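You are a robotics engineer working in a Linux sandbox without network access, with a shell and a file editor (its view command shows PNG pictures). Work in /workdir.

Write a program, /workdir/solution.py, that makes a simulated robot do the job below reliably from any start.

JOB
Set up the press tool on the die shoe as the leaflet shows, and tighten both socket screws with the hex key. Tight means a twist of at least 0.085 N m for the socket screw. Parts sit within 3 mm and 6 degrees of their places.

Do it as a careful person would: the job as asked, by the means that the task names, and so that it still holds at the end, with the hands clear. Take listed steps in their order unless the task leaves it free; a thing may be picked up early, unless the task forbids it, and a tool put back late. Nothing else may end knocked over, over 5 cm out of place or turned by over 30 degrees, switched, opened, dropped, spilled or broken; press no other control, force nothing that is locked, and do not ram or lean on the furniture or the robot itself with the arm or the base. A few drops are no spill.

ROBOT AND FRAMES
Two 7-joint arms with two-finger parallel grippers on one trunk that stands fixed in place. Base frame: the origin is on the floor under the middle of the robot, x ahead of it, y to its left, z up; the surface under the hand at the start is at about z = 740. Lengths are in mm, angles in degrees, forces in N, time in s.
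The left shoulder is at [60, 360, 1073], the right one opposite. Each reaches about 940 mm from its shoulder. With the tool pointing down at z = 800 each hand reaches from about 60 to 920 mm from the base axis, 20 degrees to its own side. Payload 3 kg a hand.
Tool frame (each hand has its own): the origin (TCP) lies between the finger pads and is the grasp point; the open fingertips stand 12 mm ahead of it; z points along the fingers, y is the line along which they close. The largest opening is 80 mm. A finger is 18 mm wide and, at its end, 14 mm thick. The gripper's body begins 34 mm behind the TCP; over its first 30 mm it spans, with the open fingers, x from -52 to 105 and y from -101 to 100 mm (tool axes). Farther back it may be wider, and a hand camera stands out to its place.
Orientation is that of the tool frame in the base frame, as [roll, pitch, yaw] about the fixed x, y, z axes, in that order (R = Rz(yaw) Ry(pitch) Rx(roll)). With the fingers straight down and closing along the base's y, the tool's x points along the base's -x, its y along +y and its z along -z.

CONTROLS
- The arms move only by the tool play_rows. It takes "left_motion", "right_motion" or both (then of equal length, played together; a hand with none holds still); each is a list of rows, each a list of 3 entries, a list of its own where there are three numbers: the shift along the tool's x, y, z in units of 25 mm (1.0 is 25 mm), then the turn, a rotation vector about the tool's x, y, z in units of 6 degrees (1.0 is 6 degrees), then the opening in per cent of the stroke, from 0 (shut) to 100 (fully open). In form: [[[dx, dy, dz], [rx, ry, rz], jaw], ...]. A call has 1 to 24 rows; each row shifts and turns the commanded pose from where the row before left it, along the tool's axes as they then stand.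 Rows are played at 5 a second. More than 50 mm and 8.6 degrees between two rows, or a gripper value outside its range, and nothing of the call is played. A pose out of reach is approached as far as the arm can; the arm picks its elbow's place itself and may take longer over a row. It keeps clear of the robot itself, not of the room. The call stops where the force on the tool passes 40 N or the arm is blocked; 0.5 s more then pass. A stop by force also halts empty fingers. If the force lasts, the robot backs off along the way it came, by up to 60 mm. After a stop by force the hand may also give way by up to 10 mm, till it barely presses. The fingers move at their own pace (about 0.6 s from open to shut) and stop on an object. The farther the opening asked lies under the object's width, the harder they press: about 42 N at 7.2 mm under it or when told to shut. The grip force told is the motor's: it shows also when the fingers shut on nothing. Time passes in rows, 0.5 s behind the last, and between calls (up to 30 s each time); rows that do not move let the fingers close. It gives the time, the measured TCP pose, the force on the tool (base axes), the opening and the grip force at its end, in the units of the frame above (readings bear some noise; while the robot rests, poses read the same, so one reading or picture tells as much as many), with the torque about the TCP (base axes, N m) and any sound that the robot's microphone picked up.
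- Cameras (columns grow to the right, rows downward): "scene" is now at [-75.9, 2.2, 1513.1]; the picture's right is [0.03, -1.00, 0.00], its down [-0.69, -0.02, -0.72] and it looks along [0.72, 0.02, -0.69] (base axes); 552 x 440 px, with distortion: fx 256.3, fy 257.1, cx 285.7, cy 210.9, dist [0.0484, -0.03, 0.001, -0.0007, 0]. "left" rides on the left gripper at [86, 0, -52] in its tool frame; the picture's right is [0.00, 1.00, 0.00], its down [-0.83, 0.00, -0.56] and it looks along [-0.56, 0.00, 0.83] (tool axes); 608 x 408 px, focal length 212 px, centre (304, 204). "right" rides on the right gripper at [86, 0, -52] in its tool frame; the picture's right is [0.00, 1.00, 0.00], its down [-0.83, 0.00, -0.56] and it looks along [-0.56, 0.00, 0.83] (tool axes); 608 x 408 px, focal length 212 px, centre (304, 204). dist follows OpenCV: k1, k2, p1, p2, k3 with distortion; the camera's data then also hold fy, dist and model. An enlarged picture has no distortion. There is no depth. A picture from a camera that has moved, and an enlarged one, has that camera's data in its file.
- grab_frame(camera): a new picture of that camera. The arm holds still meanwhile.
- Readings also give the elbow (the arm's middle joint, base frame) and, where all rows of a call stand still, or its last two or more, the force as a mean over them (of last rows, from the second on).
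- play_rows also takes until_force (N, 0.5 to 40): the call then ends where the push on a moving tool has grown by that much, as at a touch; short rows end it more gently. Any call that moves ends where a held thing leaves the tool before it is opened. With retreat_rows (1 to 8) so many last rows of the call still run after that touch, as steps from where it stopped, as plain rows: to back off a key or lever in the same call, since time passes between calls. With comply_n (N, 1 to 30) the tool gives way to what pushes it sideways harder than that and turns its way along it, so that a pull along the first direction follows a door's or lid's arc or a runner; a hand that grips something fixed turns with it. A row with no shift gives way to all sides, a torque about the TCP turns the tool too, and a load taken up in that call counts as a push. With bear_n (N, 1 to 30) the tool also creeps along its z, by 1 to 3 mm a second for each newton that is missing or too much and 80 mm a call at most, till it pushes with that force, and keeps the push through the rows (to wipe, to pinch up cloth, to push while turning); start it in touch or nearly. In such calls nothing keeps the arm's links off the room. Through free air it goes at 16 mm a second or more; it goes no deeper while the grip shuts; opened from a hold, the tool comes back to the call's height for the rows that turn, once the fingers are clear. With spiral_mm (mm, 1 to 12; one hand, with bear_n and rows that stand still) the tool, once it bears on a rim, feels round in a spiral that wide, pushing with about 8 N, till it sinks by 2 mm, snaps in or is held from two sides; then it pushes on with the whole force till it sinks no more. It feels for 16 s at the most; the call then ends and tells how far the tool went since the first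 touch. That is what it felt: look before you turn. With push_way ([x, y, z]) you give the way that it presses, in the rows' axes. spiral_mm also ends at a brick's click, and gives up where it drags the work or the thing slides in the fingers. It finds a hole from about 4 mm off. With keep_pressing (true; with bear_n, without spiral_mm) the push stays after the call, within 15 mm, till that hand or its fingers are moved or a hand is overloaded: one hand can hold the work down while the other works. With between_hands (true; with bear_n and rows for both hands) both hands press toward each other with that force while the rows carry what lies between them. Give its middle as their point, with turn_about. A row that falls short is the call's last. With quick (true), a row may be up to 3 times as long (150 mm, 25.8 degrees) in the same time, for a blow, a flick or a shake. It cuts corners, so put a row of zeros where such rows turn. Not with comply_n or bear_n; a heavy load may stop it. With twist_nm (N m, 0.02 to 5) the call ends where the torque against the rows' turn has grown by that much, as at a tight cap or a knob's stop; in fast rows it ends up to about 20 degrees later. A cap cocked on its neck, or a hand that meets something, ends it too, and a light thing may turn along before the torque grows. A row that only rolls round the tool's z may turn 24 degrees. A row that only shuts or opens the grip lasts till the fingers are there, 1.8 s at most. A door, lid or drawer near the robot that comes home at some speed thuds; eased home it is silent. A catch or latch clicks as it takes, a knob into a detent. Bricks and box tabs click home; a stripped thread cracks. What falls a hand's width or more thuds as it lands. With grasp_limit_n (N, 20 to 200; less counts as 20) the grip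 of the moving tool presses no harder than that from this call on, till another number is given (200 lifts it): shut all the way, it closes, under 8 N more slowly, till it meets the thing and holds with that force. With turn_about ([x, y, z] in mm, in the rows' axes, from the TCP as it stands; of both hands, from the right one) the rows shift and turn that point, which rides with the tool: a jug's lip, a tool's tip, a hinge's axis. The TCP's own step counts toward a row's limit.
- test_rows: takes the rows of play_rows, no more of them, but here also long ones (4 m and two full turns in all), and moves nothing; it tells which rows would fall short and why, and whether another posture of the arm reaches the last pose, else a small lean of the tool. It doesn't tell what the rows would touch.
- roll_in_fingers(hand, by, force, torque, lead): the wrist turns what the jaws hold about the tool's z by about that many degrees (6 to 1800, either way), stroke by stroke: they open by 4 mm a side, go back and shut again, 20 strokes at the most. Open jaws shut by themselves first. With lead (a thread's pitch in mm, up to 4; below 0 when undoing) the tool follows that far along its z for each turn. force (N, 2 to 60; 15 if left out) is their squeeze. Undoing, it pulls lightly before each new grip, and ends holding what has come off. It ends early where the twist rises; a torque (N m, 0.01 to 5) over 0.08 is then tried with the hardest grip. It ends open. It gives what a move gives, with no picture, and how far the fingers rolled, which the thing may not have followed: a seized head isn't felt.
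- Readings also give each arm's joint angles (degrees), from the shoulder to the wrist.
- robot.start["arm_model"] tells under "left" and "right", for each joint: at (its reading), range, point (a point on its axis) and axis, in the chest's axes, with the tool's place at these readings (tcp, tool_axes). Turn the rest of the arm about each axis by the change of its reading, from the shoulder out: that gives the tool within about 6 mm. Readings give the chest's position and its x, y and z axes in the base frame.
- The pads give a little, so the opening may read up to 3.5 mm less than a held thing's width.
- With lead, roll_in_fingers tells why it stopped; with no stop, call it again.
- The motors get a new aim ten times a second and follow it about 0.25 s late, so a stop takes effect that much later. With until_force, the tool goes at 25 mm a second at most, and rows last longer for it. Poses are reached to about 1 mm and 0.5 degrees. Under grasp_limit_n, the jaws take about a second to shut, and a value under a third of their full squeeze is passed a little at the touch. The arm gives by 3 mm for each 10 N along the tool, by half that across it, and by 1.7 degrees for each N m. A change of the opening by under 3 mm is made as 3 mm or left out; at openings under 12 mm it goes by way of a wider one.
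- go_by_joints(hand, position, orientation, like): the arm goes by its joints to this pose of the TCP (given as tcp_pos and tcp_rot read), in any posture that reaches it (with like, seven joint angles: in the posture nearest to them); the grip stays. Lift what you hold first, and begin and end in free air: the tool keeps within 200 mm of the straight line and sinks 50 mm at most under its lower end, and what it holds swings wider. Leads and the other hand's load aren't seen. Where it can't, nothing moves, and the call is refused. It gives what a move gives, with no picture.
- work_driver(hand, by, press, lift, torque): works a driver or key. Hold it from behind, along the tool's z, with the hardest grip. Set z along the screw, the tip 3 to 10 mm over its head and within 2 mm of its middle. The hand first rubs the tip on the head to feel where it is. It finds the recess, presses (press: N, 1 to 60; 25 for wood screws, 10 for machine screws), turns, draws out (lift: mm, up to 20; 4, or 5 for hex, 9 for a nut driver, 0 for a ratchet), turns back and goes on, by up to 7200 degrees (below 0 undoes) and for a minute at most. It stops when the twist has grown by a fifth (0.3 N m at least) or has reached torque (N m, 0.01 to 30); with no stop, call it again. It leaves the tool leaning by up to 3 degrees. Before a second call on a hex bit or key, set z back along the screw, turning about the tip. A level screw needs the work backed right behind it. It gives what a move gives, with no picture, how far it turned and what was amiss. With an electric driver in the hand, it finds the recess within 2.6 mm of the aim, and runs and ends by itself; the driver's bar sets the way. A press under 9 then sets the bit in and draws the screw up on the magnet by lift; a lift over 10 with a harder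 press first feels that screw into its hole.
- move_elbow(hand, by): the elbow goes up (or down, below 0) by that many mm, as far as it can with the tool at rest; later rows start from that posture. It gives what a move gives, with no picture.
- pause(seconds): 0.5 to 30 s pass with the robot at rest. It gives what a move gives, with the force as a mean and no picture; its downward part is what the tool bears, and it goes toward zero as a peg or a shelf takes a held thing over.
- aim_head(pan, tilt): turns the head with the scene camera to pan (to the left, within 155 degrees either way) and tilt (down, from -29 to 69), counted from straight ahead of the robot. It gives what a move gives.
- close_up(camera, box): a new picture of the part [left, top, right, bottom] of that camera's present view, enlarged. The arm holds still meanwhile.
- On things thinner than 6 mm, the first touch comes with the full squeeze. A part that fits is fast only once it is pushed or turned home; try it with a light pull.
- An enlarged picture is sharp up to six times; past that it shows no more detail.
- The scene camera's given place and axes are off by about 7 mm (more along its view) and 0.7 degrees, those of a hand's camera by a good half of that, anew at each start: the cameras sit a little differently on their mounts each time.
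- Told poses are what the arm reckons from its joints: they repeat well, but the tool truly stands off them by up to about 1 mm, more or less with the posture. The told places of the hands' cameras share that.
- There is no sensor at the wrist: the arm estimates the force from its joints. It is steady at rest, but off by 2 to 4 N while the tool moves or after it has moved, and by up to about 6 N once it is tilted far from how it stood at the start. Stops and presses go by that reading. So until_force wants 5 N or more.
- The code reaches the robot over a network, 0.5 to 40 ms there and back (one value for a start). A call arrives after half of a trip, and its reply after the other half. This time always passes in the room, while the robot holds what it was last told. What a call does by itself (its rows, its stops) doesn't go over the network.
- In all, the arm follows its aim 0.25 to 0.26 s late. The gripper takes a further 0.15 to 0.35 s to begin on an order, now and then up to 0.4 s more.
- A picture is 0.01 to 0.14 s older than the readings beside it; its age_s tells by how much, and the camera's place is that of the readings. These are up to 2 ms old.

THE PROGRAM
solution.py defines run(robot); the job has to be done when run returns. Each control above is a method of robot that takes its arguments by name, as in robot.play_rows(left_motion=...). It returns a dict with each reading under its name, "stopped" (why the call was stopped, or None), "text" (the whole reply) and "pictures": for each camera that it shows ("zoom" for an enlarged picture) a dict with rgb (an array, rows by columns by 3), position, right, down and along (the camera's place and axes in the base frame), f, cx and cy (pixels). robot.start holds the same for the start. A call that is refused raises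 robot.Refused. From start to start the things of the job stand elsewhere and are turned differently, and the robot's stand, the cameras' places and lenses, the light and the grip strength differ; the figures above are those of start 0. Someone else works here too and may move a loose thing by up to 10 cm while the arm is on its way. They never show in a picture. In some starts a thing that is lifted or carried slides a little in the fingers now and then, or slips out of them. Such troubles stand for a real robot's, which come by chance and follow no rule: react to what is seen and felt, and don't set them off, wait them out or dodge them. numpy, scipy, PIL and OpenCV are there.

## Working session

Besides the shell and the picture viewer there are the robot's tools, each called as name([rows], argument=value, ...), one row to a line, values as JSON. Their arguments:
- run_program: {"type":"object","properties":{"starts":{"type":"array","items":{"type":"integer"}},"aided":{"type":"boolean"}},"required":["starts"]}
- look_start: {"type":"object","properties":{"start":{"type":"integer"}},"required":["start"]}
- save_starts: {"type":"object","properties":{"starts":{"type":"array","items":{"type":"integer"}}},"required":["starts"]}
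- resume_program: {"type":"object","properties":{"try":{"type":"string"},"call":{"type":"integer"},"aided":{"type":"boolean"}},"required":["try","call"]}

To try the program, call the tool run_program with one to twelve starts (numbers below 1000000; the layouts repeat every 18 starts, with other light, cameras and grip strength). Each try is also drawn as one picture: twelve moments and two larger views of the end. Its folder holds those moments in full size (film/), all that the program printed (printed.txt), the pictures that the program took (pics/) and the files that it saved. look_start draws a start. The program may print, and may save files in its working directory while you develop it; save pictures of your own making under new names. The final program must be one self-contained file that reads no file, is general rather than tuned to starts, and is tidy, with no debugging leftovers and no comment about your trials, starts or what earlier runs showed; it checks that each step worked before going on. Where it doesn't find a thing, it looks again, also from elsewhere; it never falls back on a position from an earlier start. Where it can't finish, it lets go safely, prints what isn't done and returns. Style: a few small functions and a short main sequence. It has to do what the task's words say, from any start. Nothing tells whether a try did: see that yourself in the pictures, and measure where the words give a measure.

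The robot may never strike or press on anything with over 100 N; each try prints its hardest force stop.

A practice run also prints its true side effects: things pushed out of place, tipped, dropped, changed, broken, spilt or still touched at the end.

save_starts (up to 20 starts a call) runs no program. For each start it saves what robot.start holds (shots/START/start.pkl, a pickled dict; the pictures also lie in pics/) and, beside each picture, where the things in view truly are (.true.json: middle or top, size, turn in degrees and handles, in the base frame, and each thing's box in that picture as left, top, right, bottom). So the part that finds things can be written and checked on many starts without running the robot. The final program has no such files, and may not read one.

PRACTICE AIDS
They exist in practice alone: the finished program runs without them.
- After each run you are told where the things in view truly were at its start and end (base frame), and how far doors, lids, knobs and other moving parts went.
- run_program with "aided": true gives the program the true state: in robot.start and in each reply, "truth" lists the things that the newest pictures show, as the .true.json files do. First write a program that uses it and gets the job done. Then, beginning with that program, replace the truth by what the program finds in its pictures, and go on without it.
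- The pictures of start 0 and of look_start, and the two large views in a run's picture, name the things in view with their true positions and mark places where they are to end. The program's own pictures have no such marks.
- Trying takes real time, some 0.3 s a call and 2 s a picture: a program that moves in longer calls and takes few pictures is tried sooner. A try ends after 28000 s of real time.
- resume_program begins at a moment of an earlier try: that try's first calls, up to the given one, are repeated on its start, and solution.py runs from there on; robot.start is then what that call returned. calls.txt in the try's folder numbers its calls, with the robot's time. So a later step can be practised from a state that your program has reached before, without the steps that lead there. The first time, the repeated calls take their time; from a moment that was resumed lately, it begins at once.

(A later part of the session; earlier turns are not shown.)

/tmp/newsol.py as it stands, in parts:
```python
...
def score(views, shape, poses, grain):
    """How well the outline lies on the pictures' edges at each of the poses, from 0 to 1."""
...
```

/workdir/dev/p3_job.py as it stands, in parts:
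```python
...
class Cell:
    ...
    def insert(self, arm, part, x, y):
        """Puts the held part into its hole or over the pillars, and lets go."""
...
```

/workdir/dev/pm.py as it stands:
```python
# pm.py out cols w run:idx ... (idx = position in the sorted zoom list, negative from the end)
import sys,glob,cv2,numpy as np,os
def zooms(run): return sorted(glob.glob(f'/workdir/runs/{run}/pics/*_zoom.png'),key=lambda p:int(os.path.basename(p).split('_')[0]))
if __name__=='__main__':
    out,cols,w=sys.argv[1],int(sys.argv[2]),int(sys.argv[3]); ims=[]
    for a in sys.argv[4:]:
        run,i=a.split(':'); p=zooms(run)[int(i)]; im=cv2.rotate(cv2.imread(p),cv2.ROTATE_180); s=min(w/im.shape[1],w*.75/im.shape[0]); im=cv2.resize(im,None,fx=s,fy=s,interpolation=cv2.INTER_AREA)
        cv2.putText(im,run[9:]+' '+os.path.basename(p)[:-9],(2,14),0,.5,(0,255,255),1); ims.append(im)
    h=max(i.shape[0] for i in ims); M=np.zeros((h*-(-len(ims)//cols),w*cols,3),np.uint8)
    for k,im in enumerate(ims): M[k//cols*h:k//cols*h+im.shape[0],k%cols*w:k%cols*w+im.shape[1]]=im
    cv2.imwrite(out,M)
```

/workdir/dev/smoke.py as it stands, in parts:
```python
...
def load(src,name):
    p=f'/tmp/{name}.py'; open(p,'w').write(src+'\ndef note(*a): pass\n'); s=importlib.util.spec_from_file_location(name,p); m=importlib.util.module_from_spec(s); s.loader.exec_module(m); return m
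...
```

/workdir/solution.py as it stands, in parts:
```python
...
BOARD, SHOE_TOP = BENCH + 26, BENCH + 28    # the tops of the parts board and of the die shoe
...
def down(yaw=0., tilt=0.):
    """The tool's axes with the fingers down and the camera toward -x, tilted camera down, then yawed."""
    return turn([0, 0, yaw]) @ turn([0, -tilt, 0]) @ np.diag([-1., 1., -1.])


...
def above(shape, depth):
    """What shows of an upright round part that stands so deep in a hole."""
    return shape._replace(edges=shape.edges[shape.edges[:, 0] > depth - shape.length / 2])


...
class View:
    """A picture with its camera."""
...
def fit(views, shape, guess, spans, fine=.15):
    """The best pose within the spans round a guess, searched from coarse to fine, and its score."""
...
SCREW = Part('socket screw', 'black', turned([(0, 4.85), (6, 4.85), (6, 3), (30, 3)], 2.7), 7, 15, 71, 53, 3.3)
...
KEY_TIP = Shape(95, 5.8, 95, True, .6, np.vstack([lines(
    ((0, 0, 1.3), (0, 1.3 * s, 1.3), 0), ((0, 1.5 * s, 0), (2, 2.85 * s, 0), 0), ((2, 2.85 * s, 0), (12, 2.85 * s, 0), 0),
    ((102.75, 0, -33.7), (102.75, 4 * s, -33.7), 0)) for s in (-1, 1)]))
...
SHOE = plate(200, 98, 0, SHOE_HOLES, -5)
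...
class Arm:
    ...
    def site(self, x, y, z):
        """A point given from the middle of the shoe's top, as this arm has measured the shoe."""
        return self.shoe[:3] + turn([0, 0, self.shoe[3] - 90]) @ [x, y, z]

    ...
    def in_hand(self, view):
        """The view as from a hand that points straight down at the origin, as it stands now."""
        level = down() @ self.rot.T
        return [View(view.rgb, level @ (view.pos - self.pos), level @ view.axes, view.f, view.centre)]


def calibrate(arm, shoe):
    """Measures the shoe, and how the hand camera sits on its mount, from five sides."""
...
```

View /tmp/m.png

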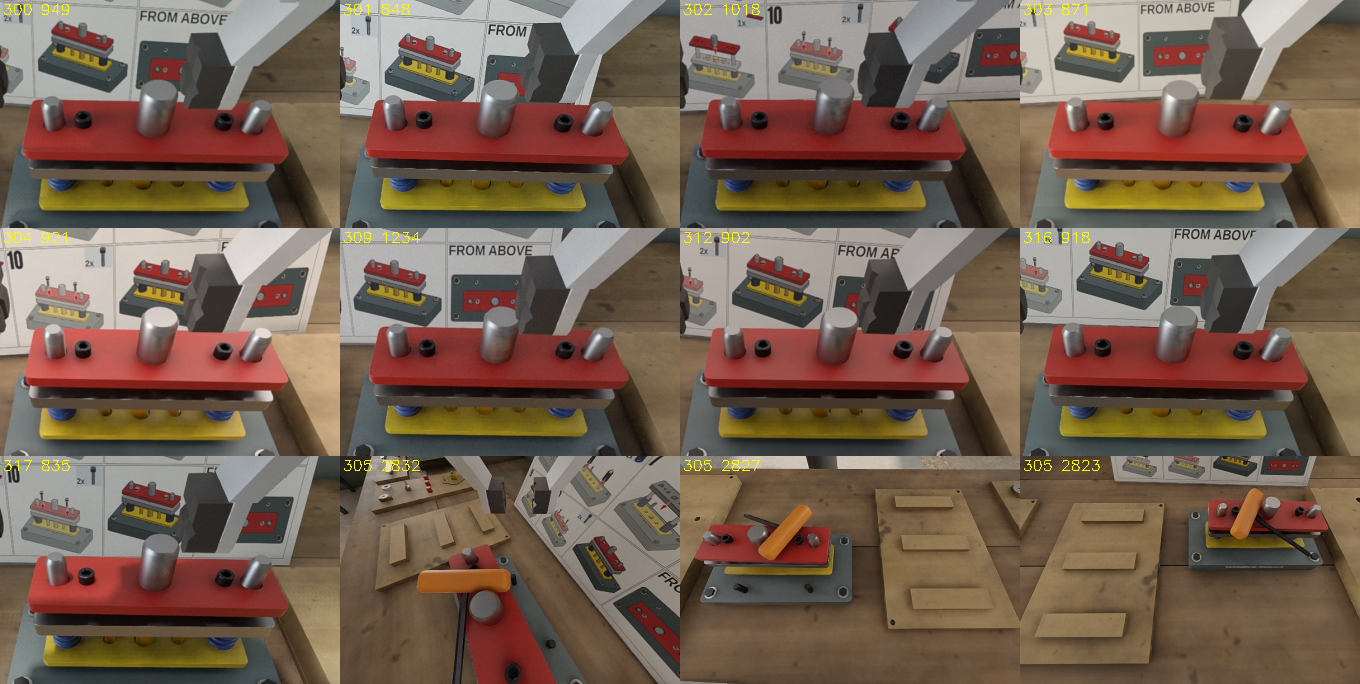

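```bash
cd /workdir; python3 - <<'EOF'
import sys,json,os; sys.path.insert(0,'dev')
from pm import zooms
import cv2
Z=zooms('055_start305')
for i,p in enumerate(Z):
    n=int(os.path.basename(p).split('_')[0])
    if 660<n<1130:
        j=json.load(open(p[:-3]+'json')); print(i,n,[round(x) for x in j['position']],round(j['f']),end=' | ')
EOF
echo; grep -v "play_rows\|close_up" runs/055_start305/calls.txt | head -5; head -c 600 runs/055_start305/printed.txt | head -3
```

```text
130 695 [645, 108, 933] 641 | 131 697 [731, 21, 935] 636 | 132 734 [648, 108, 934] 636 | 133 736 [732, 24, 935] 641 | 134 783 [601, 78, 972] 1273 | 135 785 [600, 146, 970] 1254 | 136 787 [602, 142, 1043] 308 | 137 789 [492, 31, 1042] 325 | 138 791 [604, -79, 1043] 308 | 139 793 [714, 32, 1042] 325 | 140 795 [553, 8, 933] 995 | 141 797 [640, -14, 933] 995 | 142 810 [596, 183, 1043] 307 | 143 812 [484, 71, 1042] 325 | 144 814 [595, -40, 1043] 308 | 145 816 [706, 72, 1042] 325 | 146 819 [549, 116, 934] 1082 | 147 821 [548, 27, 934] 1082 | 148 832 [532, 158, 1061] 1082 | 149 834 [588, 158, 1059] 1068 | 150 847 [653, 113, 943] 627 | 151 849 [740, 198, 943] 623 | 152 861 [603, 77, 972] 1202 | 153 863 [604, 148, 973] 1202 | 154 868 [700, -53, 1043] 308 | 155 870 [589, -164, 1043] 324 | 156 872 [701, -275, 1043] 308 | 157 874 [811, -164, 1042] 325 | 158 877 [684, -293, 934] 1442 | 159 880 [740, -292, 882] 1018 | 160 887 [651, 29, 942] 682 | 161 889 [738, -56, 942] 676 | 162 903 [601, -4, 971] 1254 | 163 905 [601, 65, 971] 1273 | 164 907 [729, -209, 961] 551 | 165 910 [730, -262, 949] 518 | 166 918 [818, 60, 1016] 383 | 167 927 [819, 60, 1016] 385 | 168 937 [805, 141, 1024] 381 | 169 947 [804, 141, 1024] 383 | 170 956 [804, 141, 1024] 383 | 171 966 [804, 143, 1019] 383 | 172 974 [805, 142, 1019] 381 | 173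 984 [805, 144, 1014] 383 | 174 997 [804, 144, 1014] 383 | 175 1009 [804, 144, 1010] 381 | 176 1019 [804, 144, 1011] 383 | 177 1032 [804, 144, 1013] 383 | 178 1044 [804, 145, 1016] 383 | 179 1056 [803, 146, 1014] 383 | 180 1068 [804, 145, 1013] 383 | 181 1081 [805, 146, 1007] 383 | 182 1093 [804, 146, 1010] 383 | 183 1105 [805, 145, 1007] 383 | 184 1121 [805, 146, 1004] 383 | 
362 615.4 s go_by_joints
1253 2208.1 s go_by_joints
1348 2455.2 s go_by_joints
1478 2789.6 s go_by_joints
1677 3307.5 s go_by_joints
socket screw: the socket screw does not go in; looking again
hex key: it slipped out of the fingers; trying again
hex key: the fingers did not get the hex key; trying again
```

```bash
cd /workdir; python3 dev/pm.py /tmp/m.png 6 230 $(for i in 166 167 168 169 170 171 172 173 174 175 176 177 178 179 180 181 182 183 184 185 186 187 188 189; do echo 055_start305:$i; done); sed -i 's/w\*.75/w*1.2/' dev/pm.py;  python3 dev/pm.py /tmp/m.png 6 230 $(for i in 167 168 170 171 173 174 175 177 179 181 183 184 185 186 187 188 189 190; do echo 055_start305:$i; done)
```

```text
(no output)
```

View /tmp/m.png

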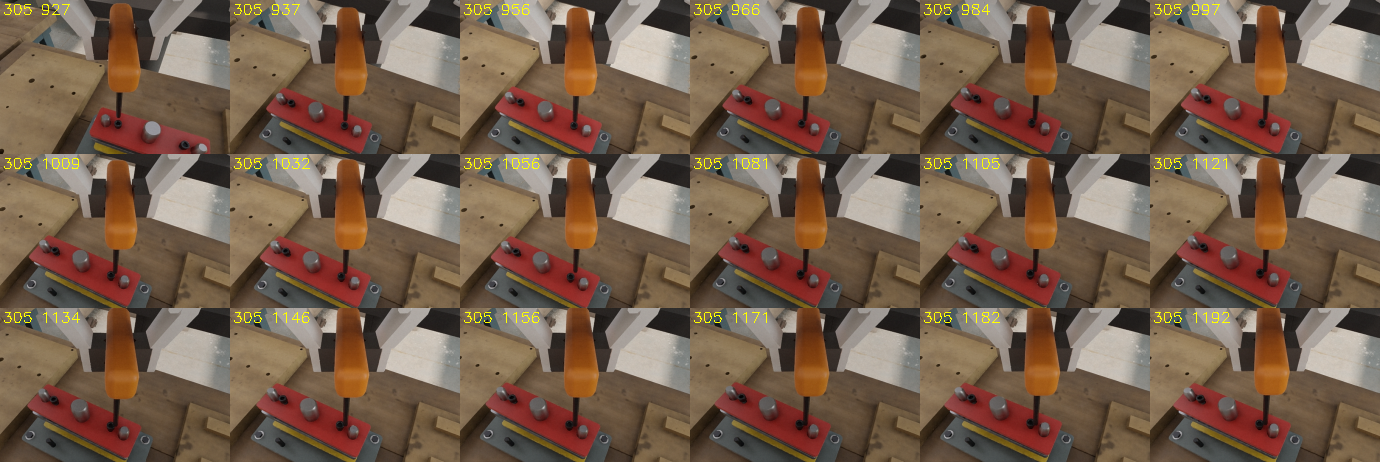

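```bash
cd /workdir; cat > dev/offp.py <<'EOF'
import sys,json,os,cv2,numpy as np; sys.path.insert(0,'/workdir/dev'); sys.path.insert(0,'/workdir/dev/bak/c12')
from pm import zooms
import solution as S
from solution import *
np.set_printoptions(precision=1,suppress=True)
LENS=np.array([[0., 1., 0.], [-.8266, 0., -.5628], [-.5628, 0., .8266]]).T
class OA(Arm):
    def __init__(s,run,side):
        s.Z=zooms(run); s.i=0; s.side=side; s.sign=1 if side=='left' else -1; s.mount,s.twist=np.array([86.4,0,-52]),np.eye(3); s.tip=np.zeros(3)
    def move(s,*a,**k): pass
    def look(s,*a):
        p=s.Z[s.i]; s.i+=1; j=json.load(open(p[:-3]+'json')); ax=np.stack([j['right'],j['down'],j['along']],1)
        s.rot=ax@LENS.T; s.pos=np.array(j['position'])-s.rot@[86.4,0,-52]; s.n=os.path.basename(p)[:-9]
        return View(cv2.imread(p)[:,:,::-1].copy(),s.pos+s.rot@s.mount,ax@s.twist,j['f'],[j['cx'],j['cy']])
def right(run):
    a=OA(run,'right'); shoe,_=fit([a.look()],SHOE,[640,0,SHOE_TOP,90,0],[200,220,0,10,0],.8); a.i=6; calibrate(a,shoe); return a
if __name__=='__main__':
    a=right(sys.argv[1]); print(a.mount,a.shoe); a.i=int(sys.argv[2]); a.tip=np.array([0,0,95.])
    while a.i<int(sys.argv[3]):
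        v=a.look(); p,m=fit(a.in_hand(v),KEY_TIP,np.r_[down()@a.tip,0,90],[14,2,5,0,0]); p2,m2=fit(a.in_hand(v),KEY_TIP,np.r_[0,0,-95,0,90],[25,3,12,0,0])
        if m>.5: a.tip=down()@p[:3]*[0,1,1]
        H=[fit([v],above(SCREW.shape,24.5),np.r_[a.site(0,y,65),0,90],[.5,.5,6,0,0]) for y in (41,-41)]
        print(a.n,'tcp z %.1f'%(a.pos[2]-768),'tip',down()@p[:3],'%.2f'%m,'free',down()@p2[:3],'%.2f'%m2,'tip world',a.pos+a.rot@down()@p2[:3]-a.site(0,0,0))
EOF
python3 dev/offp.py 055_start305 166 198
```

```text
[ 82.6   4.  -51.5] [737.7  71.2 768.   90.5]
918 tcp z 195.9 tip [-0.7  0.4 96.9] 0.61 free [-0.7  0.4 96.9] 0.61 tip world [ -1.4 -40.6  99. ]
927 tcp z 196.1 tip [-0.6  0.2 97.1] 0.58 free [-0.6  0.2 97.1] 0.58 tip world [ -0.5 -40.9  99. ]
937 tcp z 196.8 tip [ 1.6  0.3 95.8] 0.60 free [-0.3  0.3 96.6] 0.60 tip world [ -0.4  41.7 100.6]
947 tcp z 195.8 tip [ 0.2  0.3 96.4] 0.61 free [ 0.1  0.3 96.4] 0.61 tip world [-0.3 42.1 99.9]
956 tcp z 195.3 tip [13.   2.  91.6] 0.59 free [15.6  2.2 86.1] 0.59 tip world [ 14.5  46.7 111.2]
966 tcp z 190.9 tip [13.6  4.  86.7] 0.45 free [-0.6  0.7 96.6] 0.55 tip world [ 0.5 43.8 94.7]
974 tcp z 190.8 tip [12.4  2.3 86.8] 0.62 free [14.   2.3 83.5] 0.62 tip world [ 13.   45.6 109. ]
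984 tcp z 186.7 tip [10.   4.4 88.3] 0.54 free [12.3  4.5 83.9] 0.54 tip world [ 11.9  44.7 104.1]
997 tcp z 187.1 tip [12.7  5.1 84. ] 0.54 free [-1.4  0.3 96.3] 0.50 tip world [-2.2 43.3 91.1]
1009 tcp z 182.6 tip [12.8  4.8 80. ] 0.57 free [-2.   0.3 96.8] 0.44 tip world [-2.3 44.2 86.1]
1019 tcp z 183.2 tip [13.7  4.7 77. ] 0.56 free [-1.8  0.3 96.2] 0.50 tip world [-1.2 44.7 87.2]
1032 tcp z 184.8 tip [14.   5.1 79. ] 0.51 free [-2.5  0.3 96.5] 0.45 tip world [-2.4 43.8 88.6]
1044 tcp z 188.3 tip [12.3  6.  84. ] 0.55 free [-2.1  0.3 95.9] 0.56 tip world [-1.8 44.9 92.7]
1056 tcp z 186.8 tip [12.5  6.4 85.3] 0.57 free [-2.7  0.4 95.8] 0.61 tip world [-3.3 44.4 91.1]
1068 tcp z 184.7 tip [ 8.7  6.8 88.4] 0.54 free [-3.4  0.6 96.4] 0.58 tip world [-2.8 44.8 88.5]
1081 tcp z 179.5 tip [10.1  6.  82.9] 0.53 free [-3.5  0.3 96.4] 0.45 tip world [-2.7 44.5 83.2]
1093 tcp z 182.0 tip [13.1  5.9 79. ] 0.53 free [-3.8  0.4 96.3] 0.53 tip world [-3.6 45.3 85.8]
1105 tcp z 179.0 tip [12.8  6.1 77. ] 0.59 free [-3.7  0.4 95.7] 0.48 tip world [-3.  44.6 83.4]
1121 tcp z 176.4 tip [13.4  6.  73.1] 0.53 free [-4.8  0.3 96.2] 0.51 tip world [-3.1 45.1 80.1]
1134 tcp z 175.6 tip [12.   5.1 73.6] 0.43 free [-1.6  0.4 92.4] 0.45 tip world [ 0.  46.6 83.5]
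1146 tcp z 174.5 tip [13.5  6.4 75.3] 0.46 free [-2.2  0.2 92.6] 0.41 tip world [-0.4 46.7 82.2]
1156 tcp z 174.3 tip [13.3  6.2 68.6] 0.54 free [-1.6  0.3 92.3] 0.46 tip world [ 0.5 46.9 82.3]
1171 tcp z 170.8 tip [14.   6.2 67.7] 0.47 free [-2.6  0.1 92.7] 0.43 tip world [-1.4 46.6 78.2]
1182 tcp z 171.3 tip [13.7  6.2 70.5] 0.46 free [-3.5  0.3 93.2] 0.41 tip world [-1.7 45.7 78.2]
1192 tcp z 171.4 tip [14.   6.2 67.4] 0.50 free [-3.   0.4 93. ] 0.45 tip world [-3.2 45.8 78.5]
1207 tcp z 167.0 tip [10.4  6.8 71. ] 0.49 free [-3.2  0.3 92.7] 0.45 tip world [-2.7 46.7 74.4]
1218 tcp z 167.4 tip [13.8  6.2 61.9] 0.50 free [-4.2  0.4 93.2] 0.36 tip world [-2.5 46.1 74.3]
1233 tcp z 161.9 tip [12.8  7.1 64.1] 0.47 free [-3.4  0.4 93. ] 0.51 tip world [-3.4 46.4 68.9]
1245 tcp z 162.0 tip [ 9.9  6.5 65.3] 0.49 free [-6.8 -0.4 94.2] 0.52 tip world [-4.6 46.5 67.7]
1259 tcp z 162.0 tip [10.9  6.9 64.2] 0.46 free [-7.  -0.3 94.5] 0.52 tip world [-5.3 45.4 67.3]
1270 tcp z 161.7 tip [ 8.3  7.3 66.7] 0.48 free [-7.8  0.3 94.4] 0.52 tip world [-6.2 45.4 67. ]
1283 tcp z 161.5 tip [13.6  5.2 62.4] 0.51 free [-8.2 -1.2 94.7] 0.40 tip world [-8.1 43.9 66.4]
```

```bash
cd /workdir; cat > /tmp/kt.py <<'EOF'
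import sys; sys.path.insert(0,'/workdir/dev')
from offp import *
E=KEY_TIP.edges; parts=[E[:,0]>50,(E[:,0]<2),(E[:,0]>=2)&(E[:,0]<50)]
def ps(v,p): return np.array([score(v,KEY_TIP._replace(edges=E[m]),p[None],.15)[0] for m in parts])
for st in sys.argv[1:]:
    a=right('055_start'+st); out=[]; P=[]; a.tip=np.array([0,0,97.])
    for i,p in enumerate(a.Z):
        j=json.load(open(p[:-3]+'json'))
        if not(375<j['f']<392 and i>100) or st=='305' and i>180: continue
        a.i=i; v=a.in_hand(a.look()); p,m=fit(v,KEY_TIP,np.r_[down()@a.tip,0,90],[14,2,5,0,0]); t=down()@p[:3]
        if m>.5: a.tip=t*[0,1,1]
        out.append('%.0f/%.0f'%(t[0],t[2])+('?' if m<=.5 else '')); P.append(np.r_[t[1],m,ps(v,p)])
        if abs(t[0])>5 and st=='305': out[-1]+=str((ps(v,p)*100).astype(int))
    P=np.array(P); print(st,len(out),' '.join(out),'\n   y,score,edge,end,sides min',(P.min(0)*100).astype(int),'max',(P.max(0)*100).astype(int))
EOF
python3 /tmp/kt.py 300 301 302 303 304 309 312 316 317 305
```

```text
Traceback (most recent call last):
  File "/tmp/kt.py", line 14, in <module>
    P=np.array(P); print(st,len(out),' '.join(out),'\n   y,score,edge,end,sides min',(P.min(0)*100).astype(int),'max',(P.max(0)*100).astype(int))
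                                                                                      ~~~~~^^^
ValueError: zero-size array to reduction operation minimum which has no identity
```

```bash
cd /workdir && md5sum solution.py dev/bak/c12/solution.py && wc -l solution.py
```

```text
11fcd365a85d8655d4a5a2f40d0eef63  solution.py
11fcd365a85d8655d4a5a2f40d0eef63  dev/bak/c12/solution.py
1140 solution.py
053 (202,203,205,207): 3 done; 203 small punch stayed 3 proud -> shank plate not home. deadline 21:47
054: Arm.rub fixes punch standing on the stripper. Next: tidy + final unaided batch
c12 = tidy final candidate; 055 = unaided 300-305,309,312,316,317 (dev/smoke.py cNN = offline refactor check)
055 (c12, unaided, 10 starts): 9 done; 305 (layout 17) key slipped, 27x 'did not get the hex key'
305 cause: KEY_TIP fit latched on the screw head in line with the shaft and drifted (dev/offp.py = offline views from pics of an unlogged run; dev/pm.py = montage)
```

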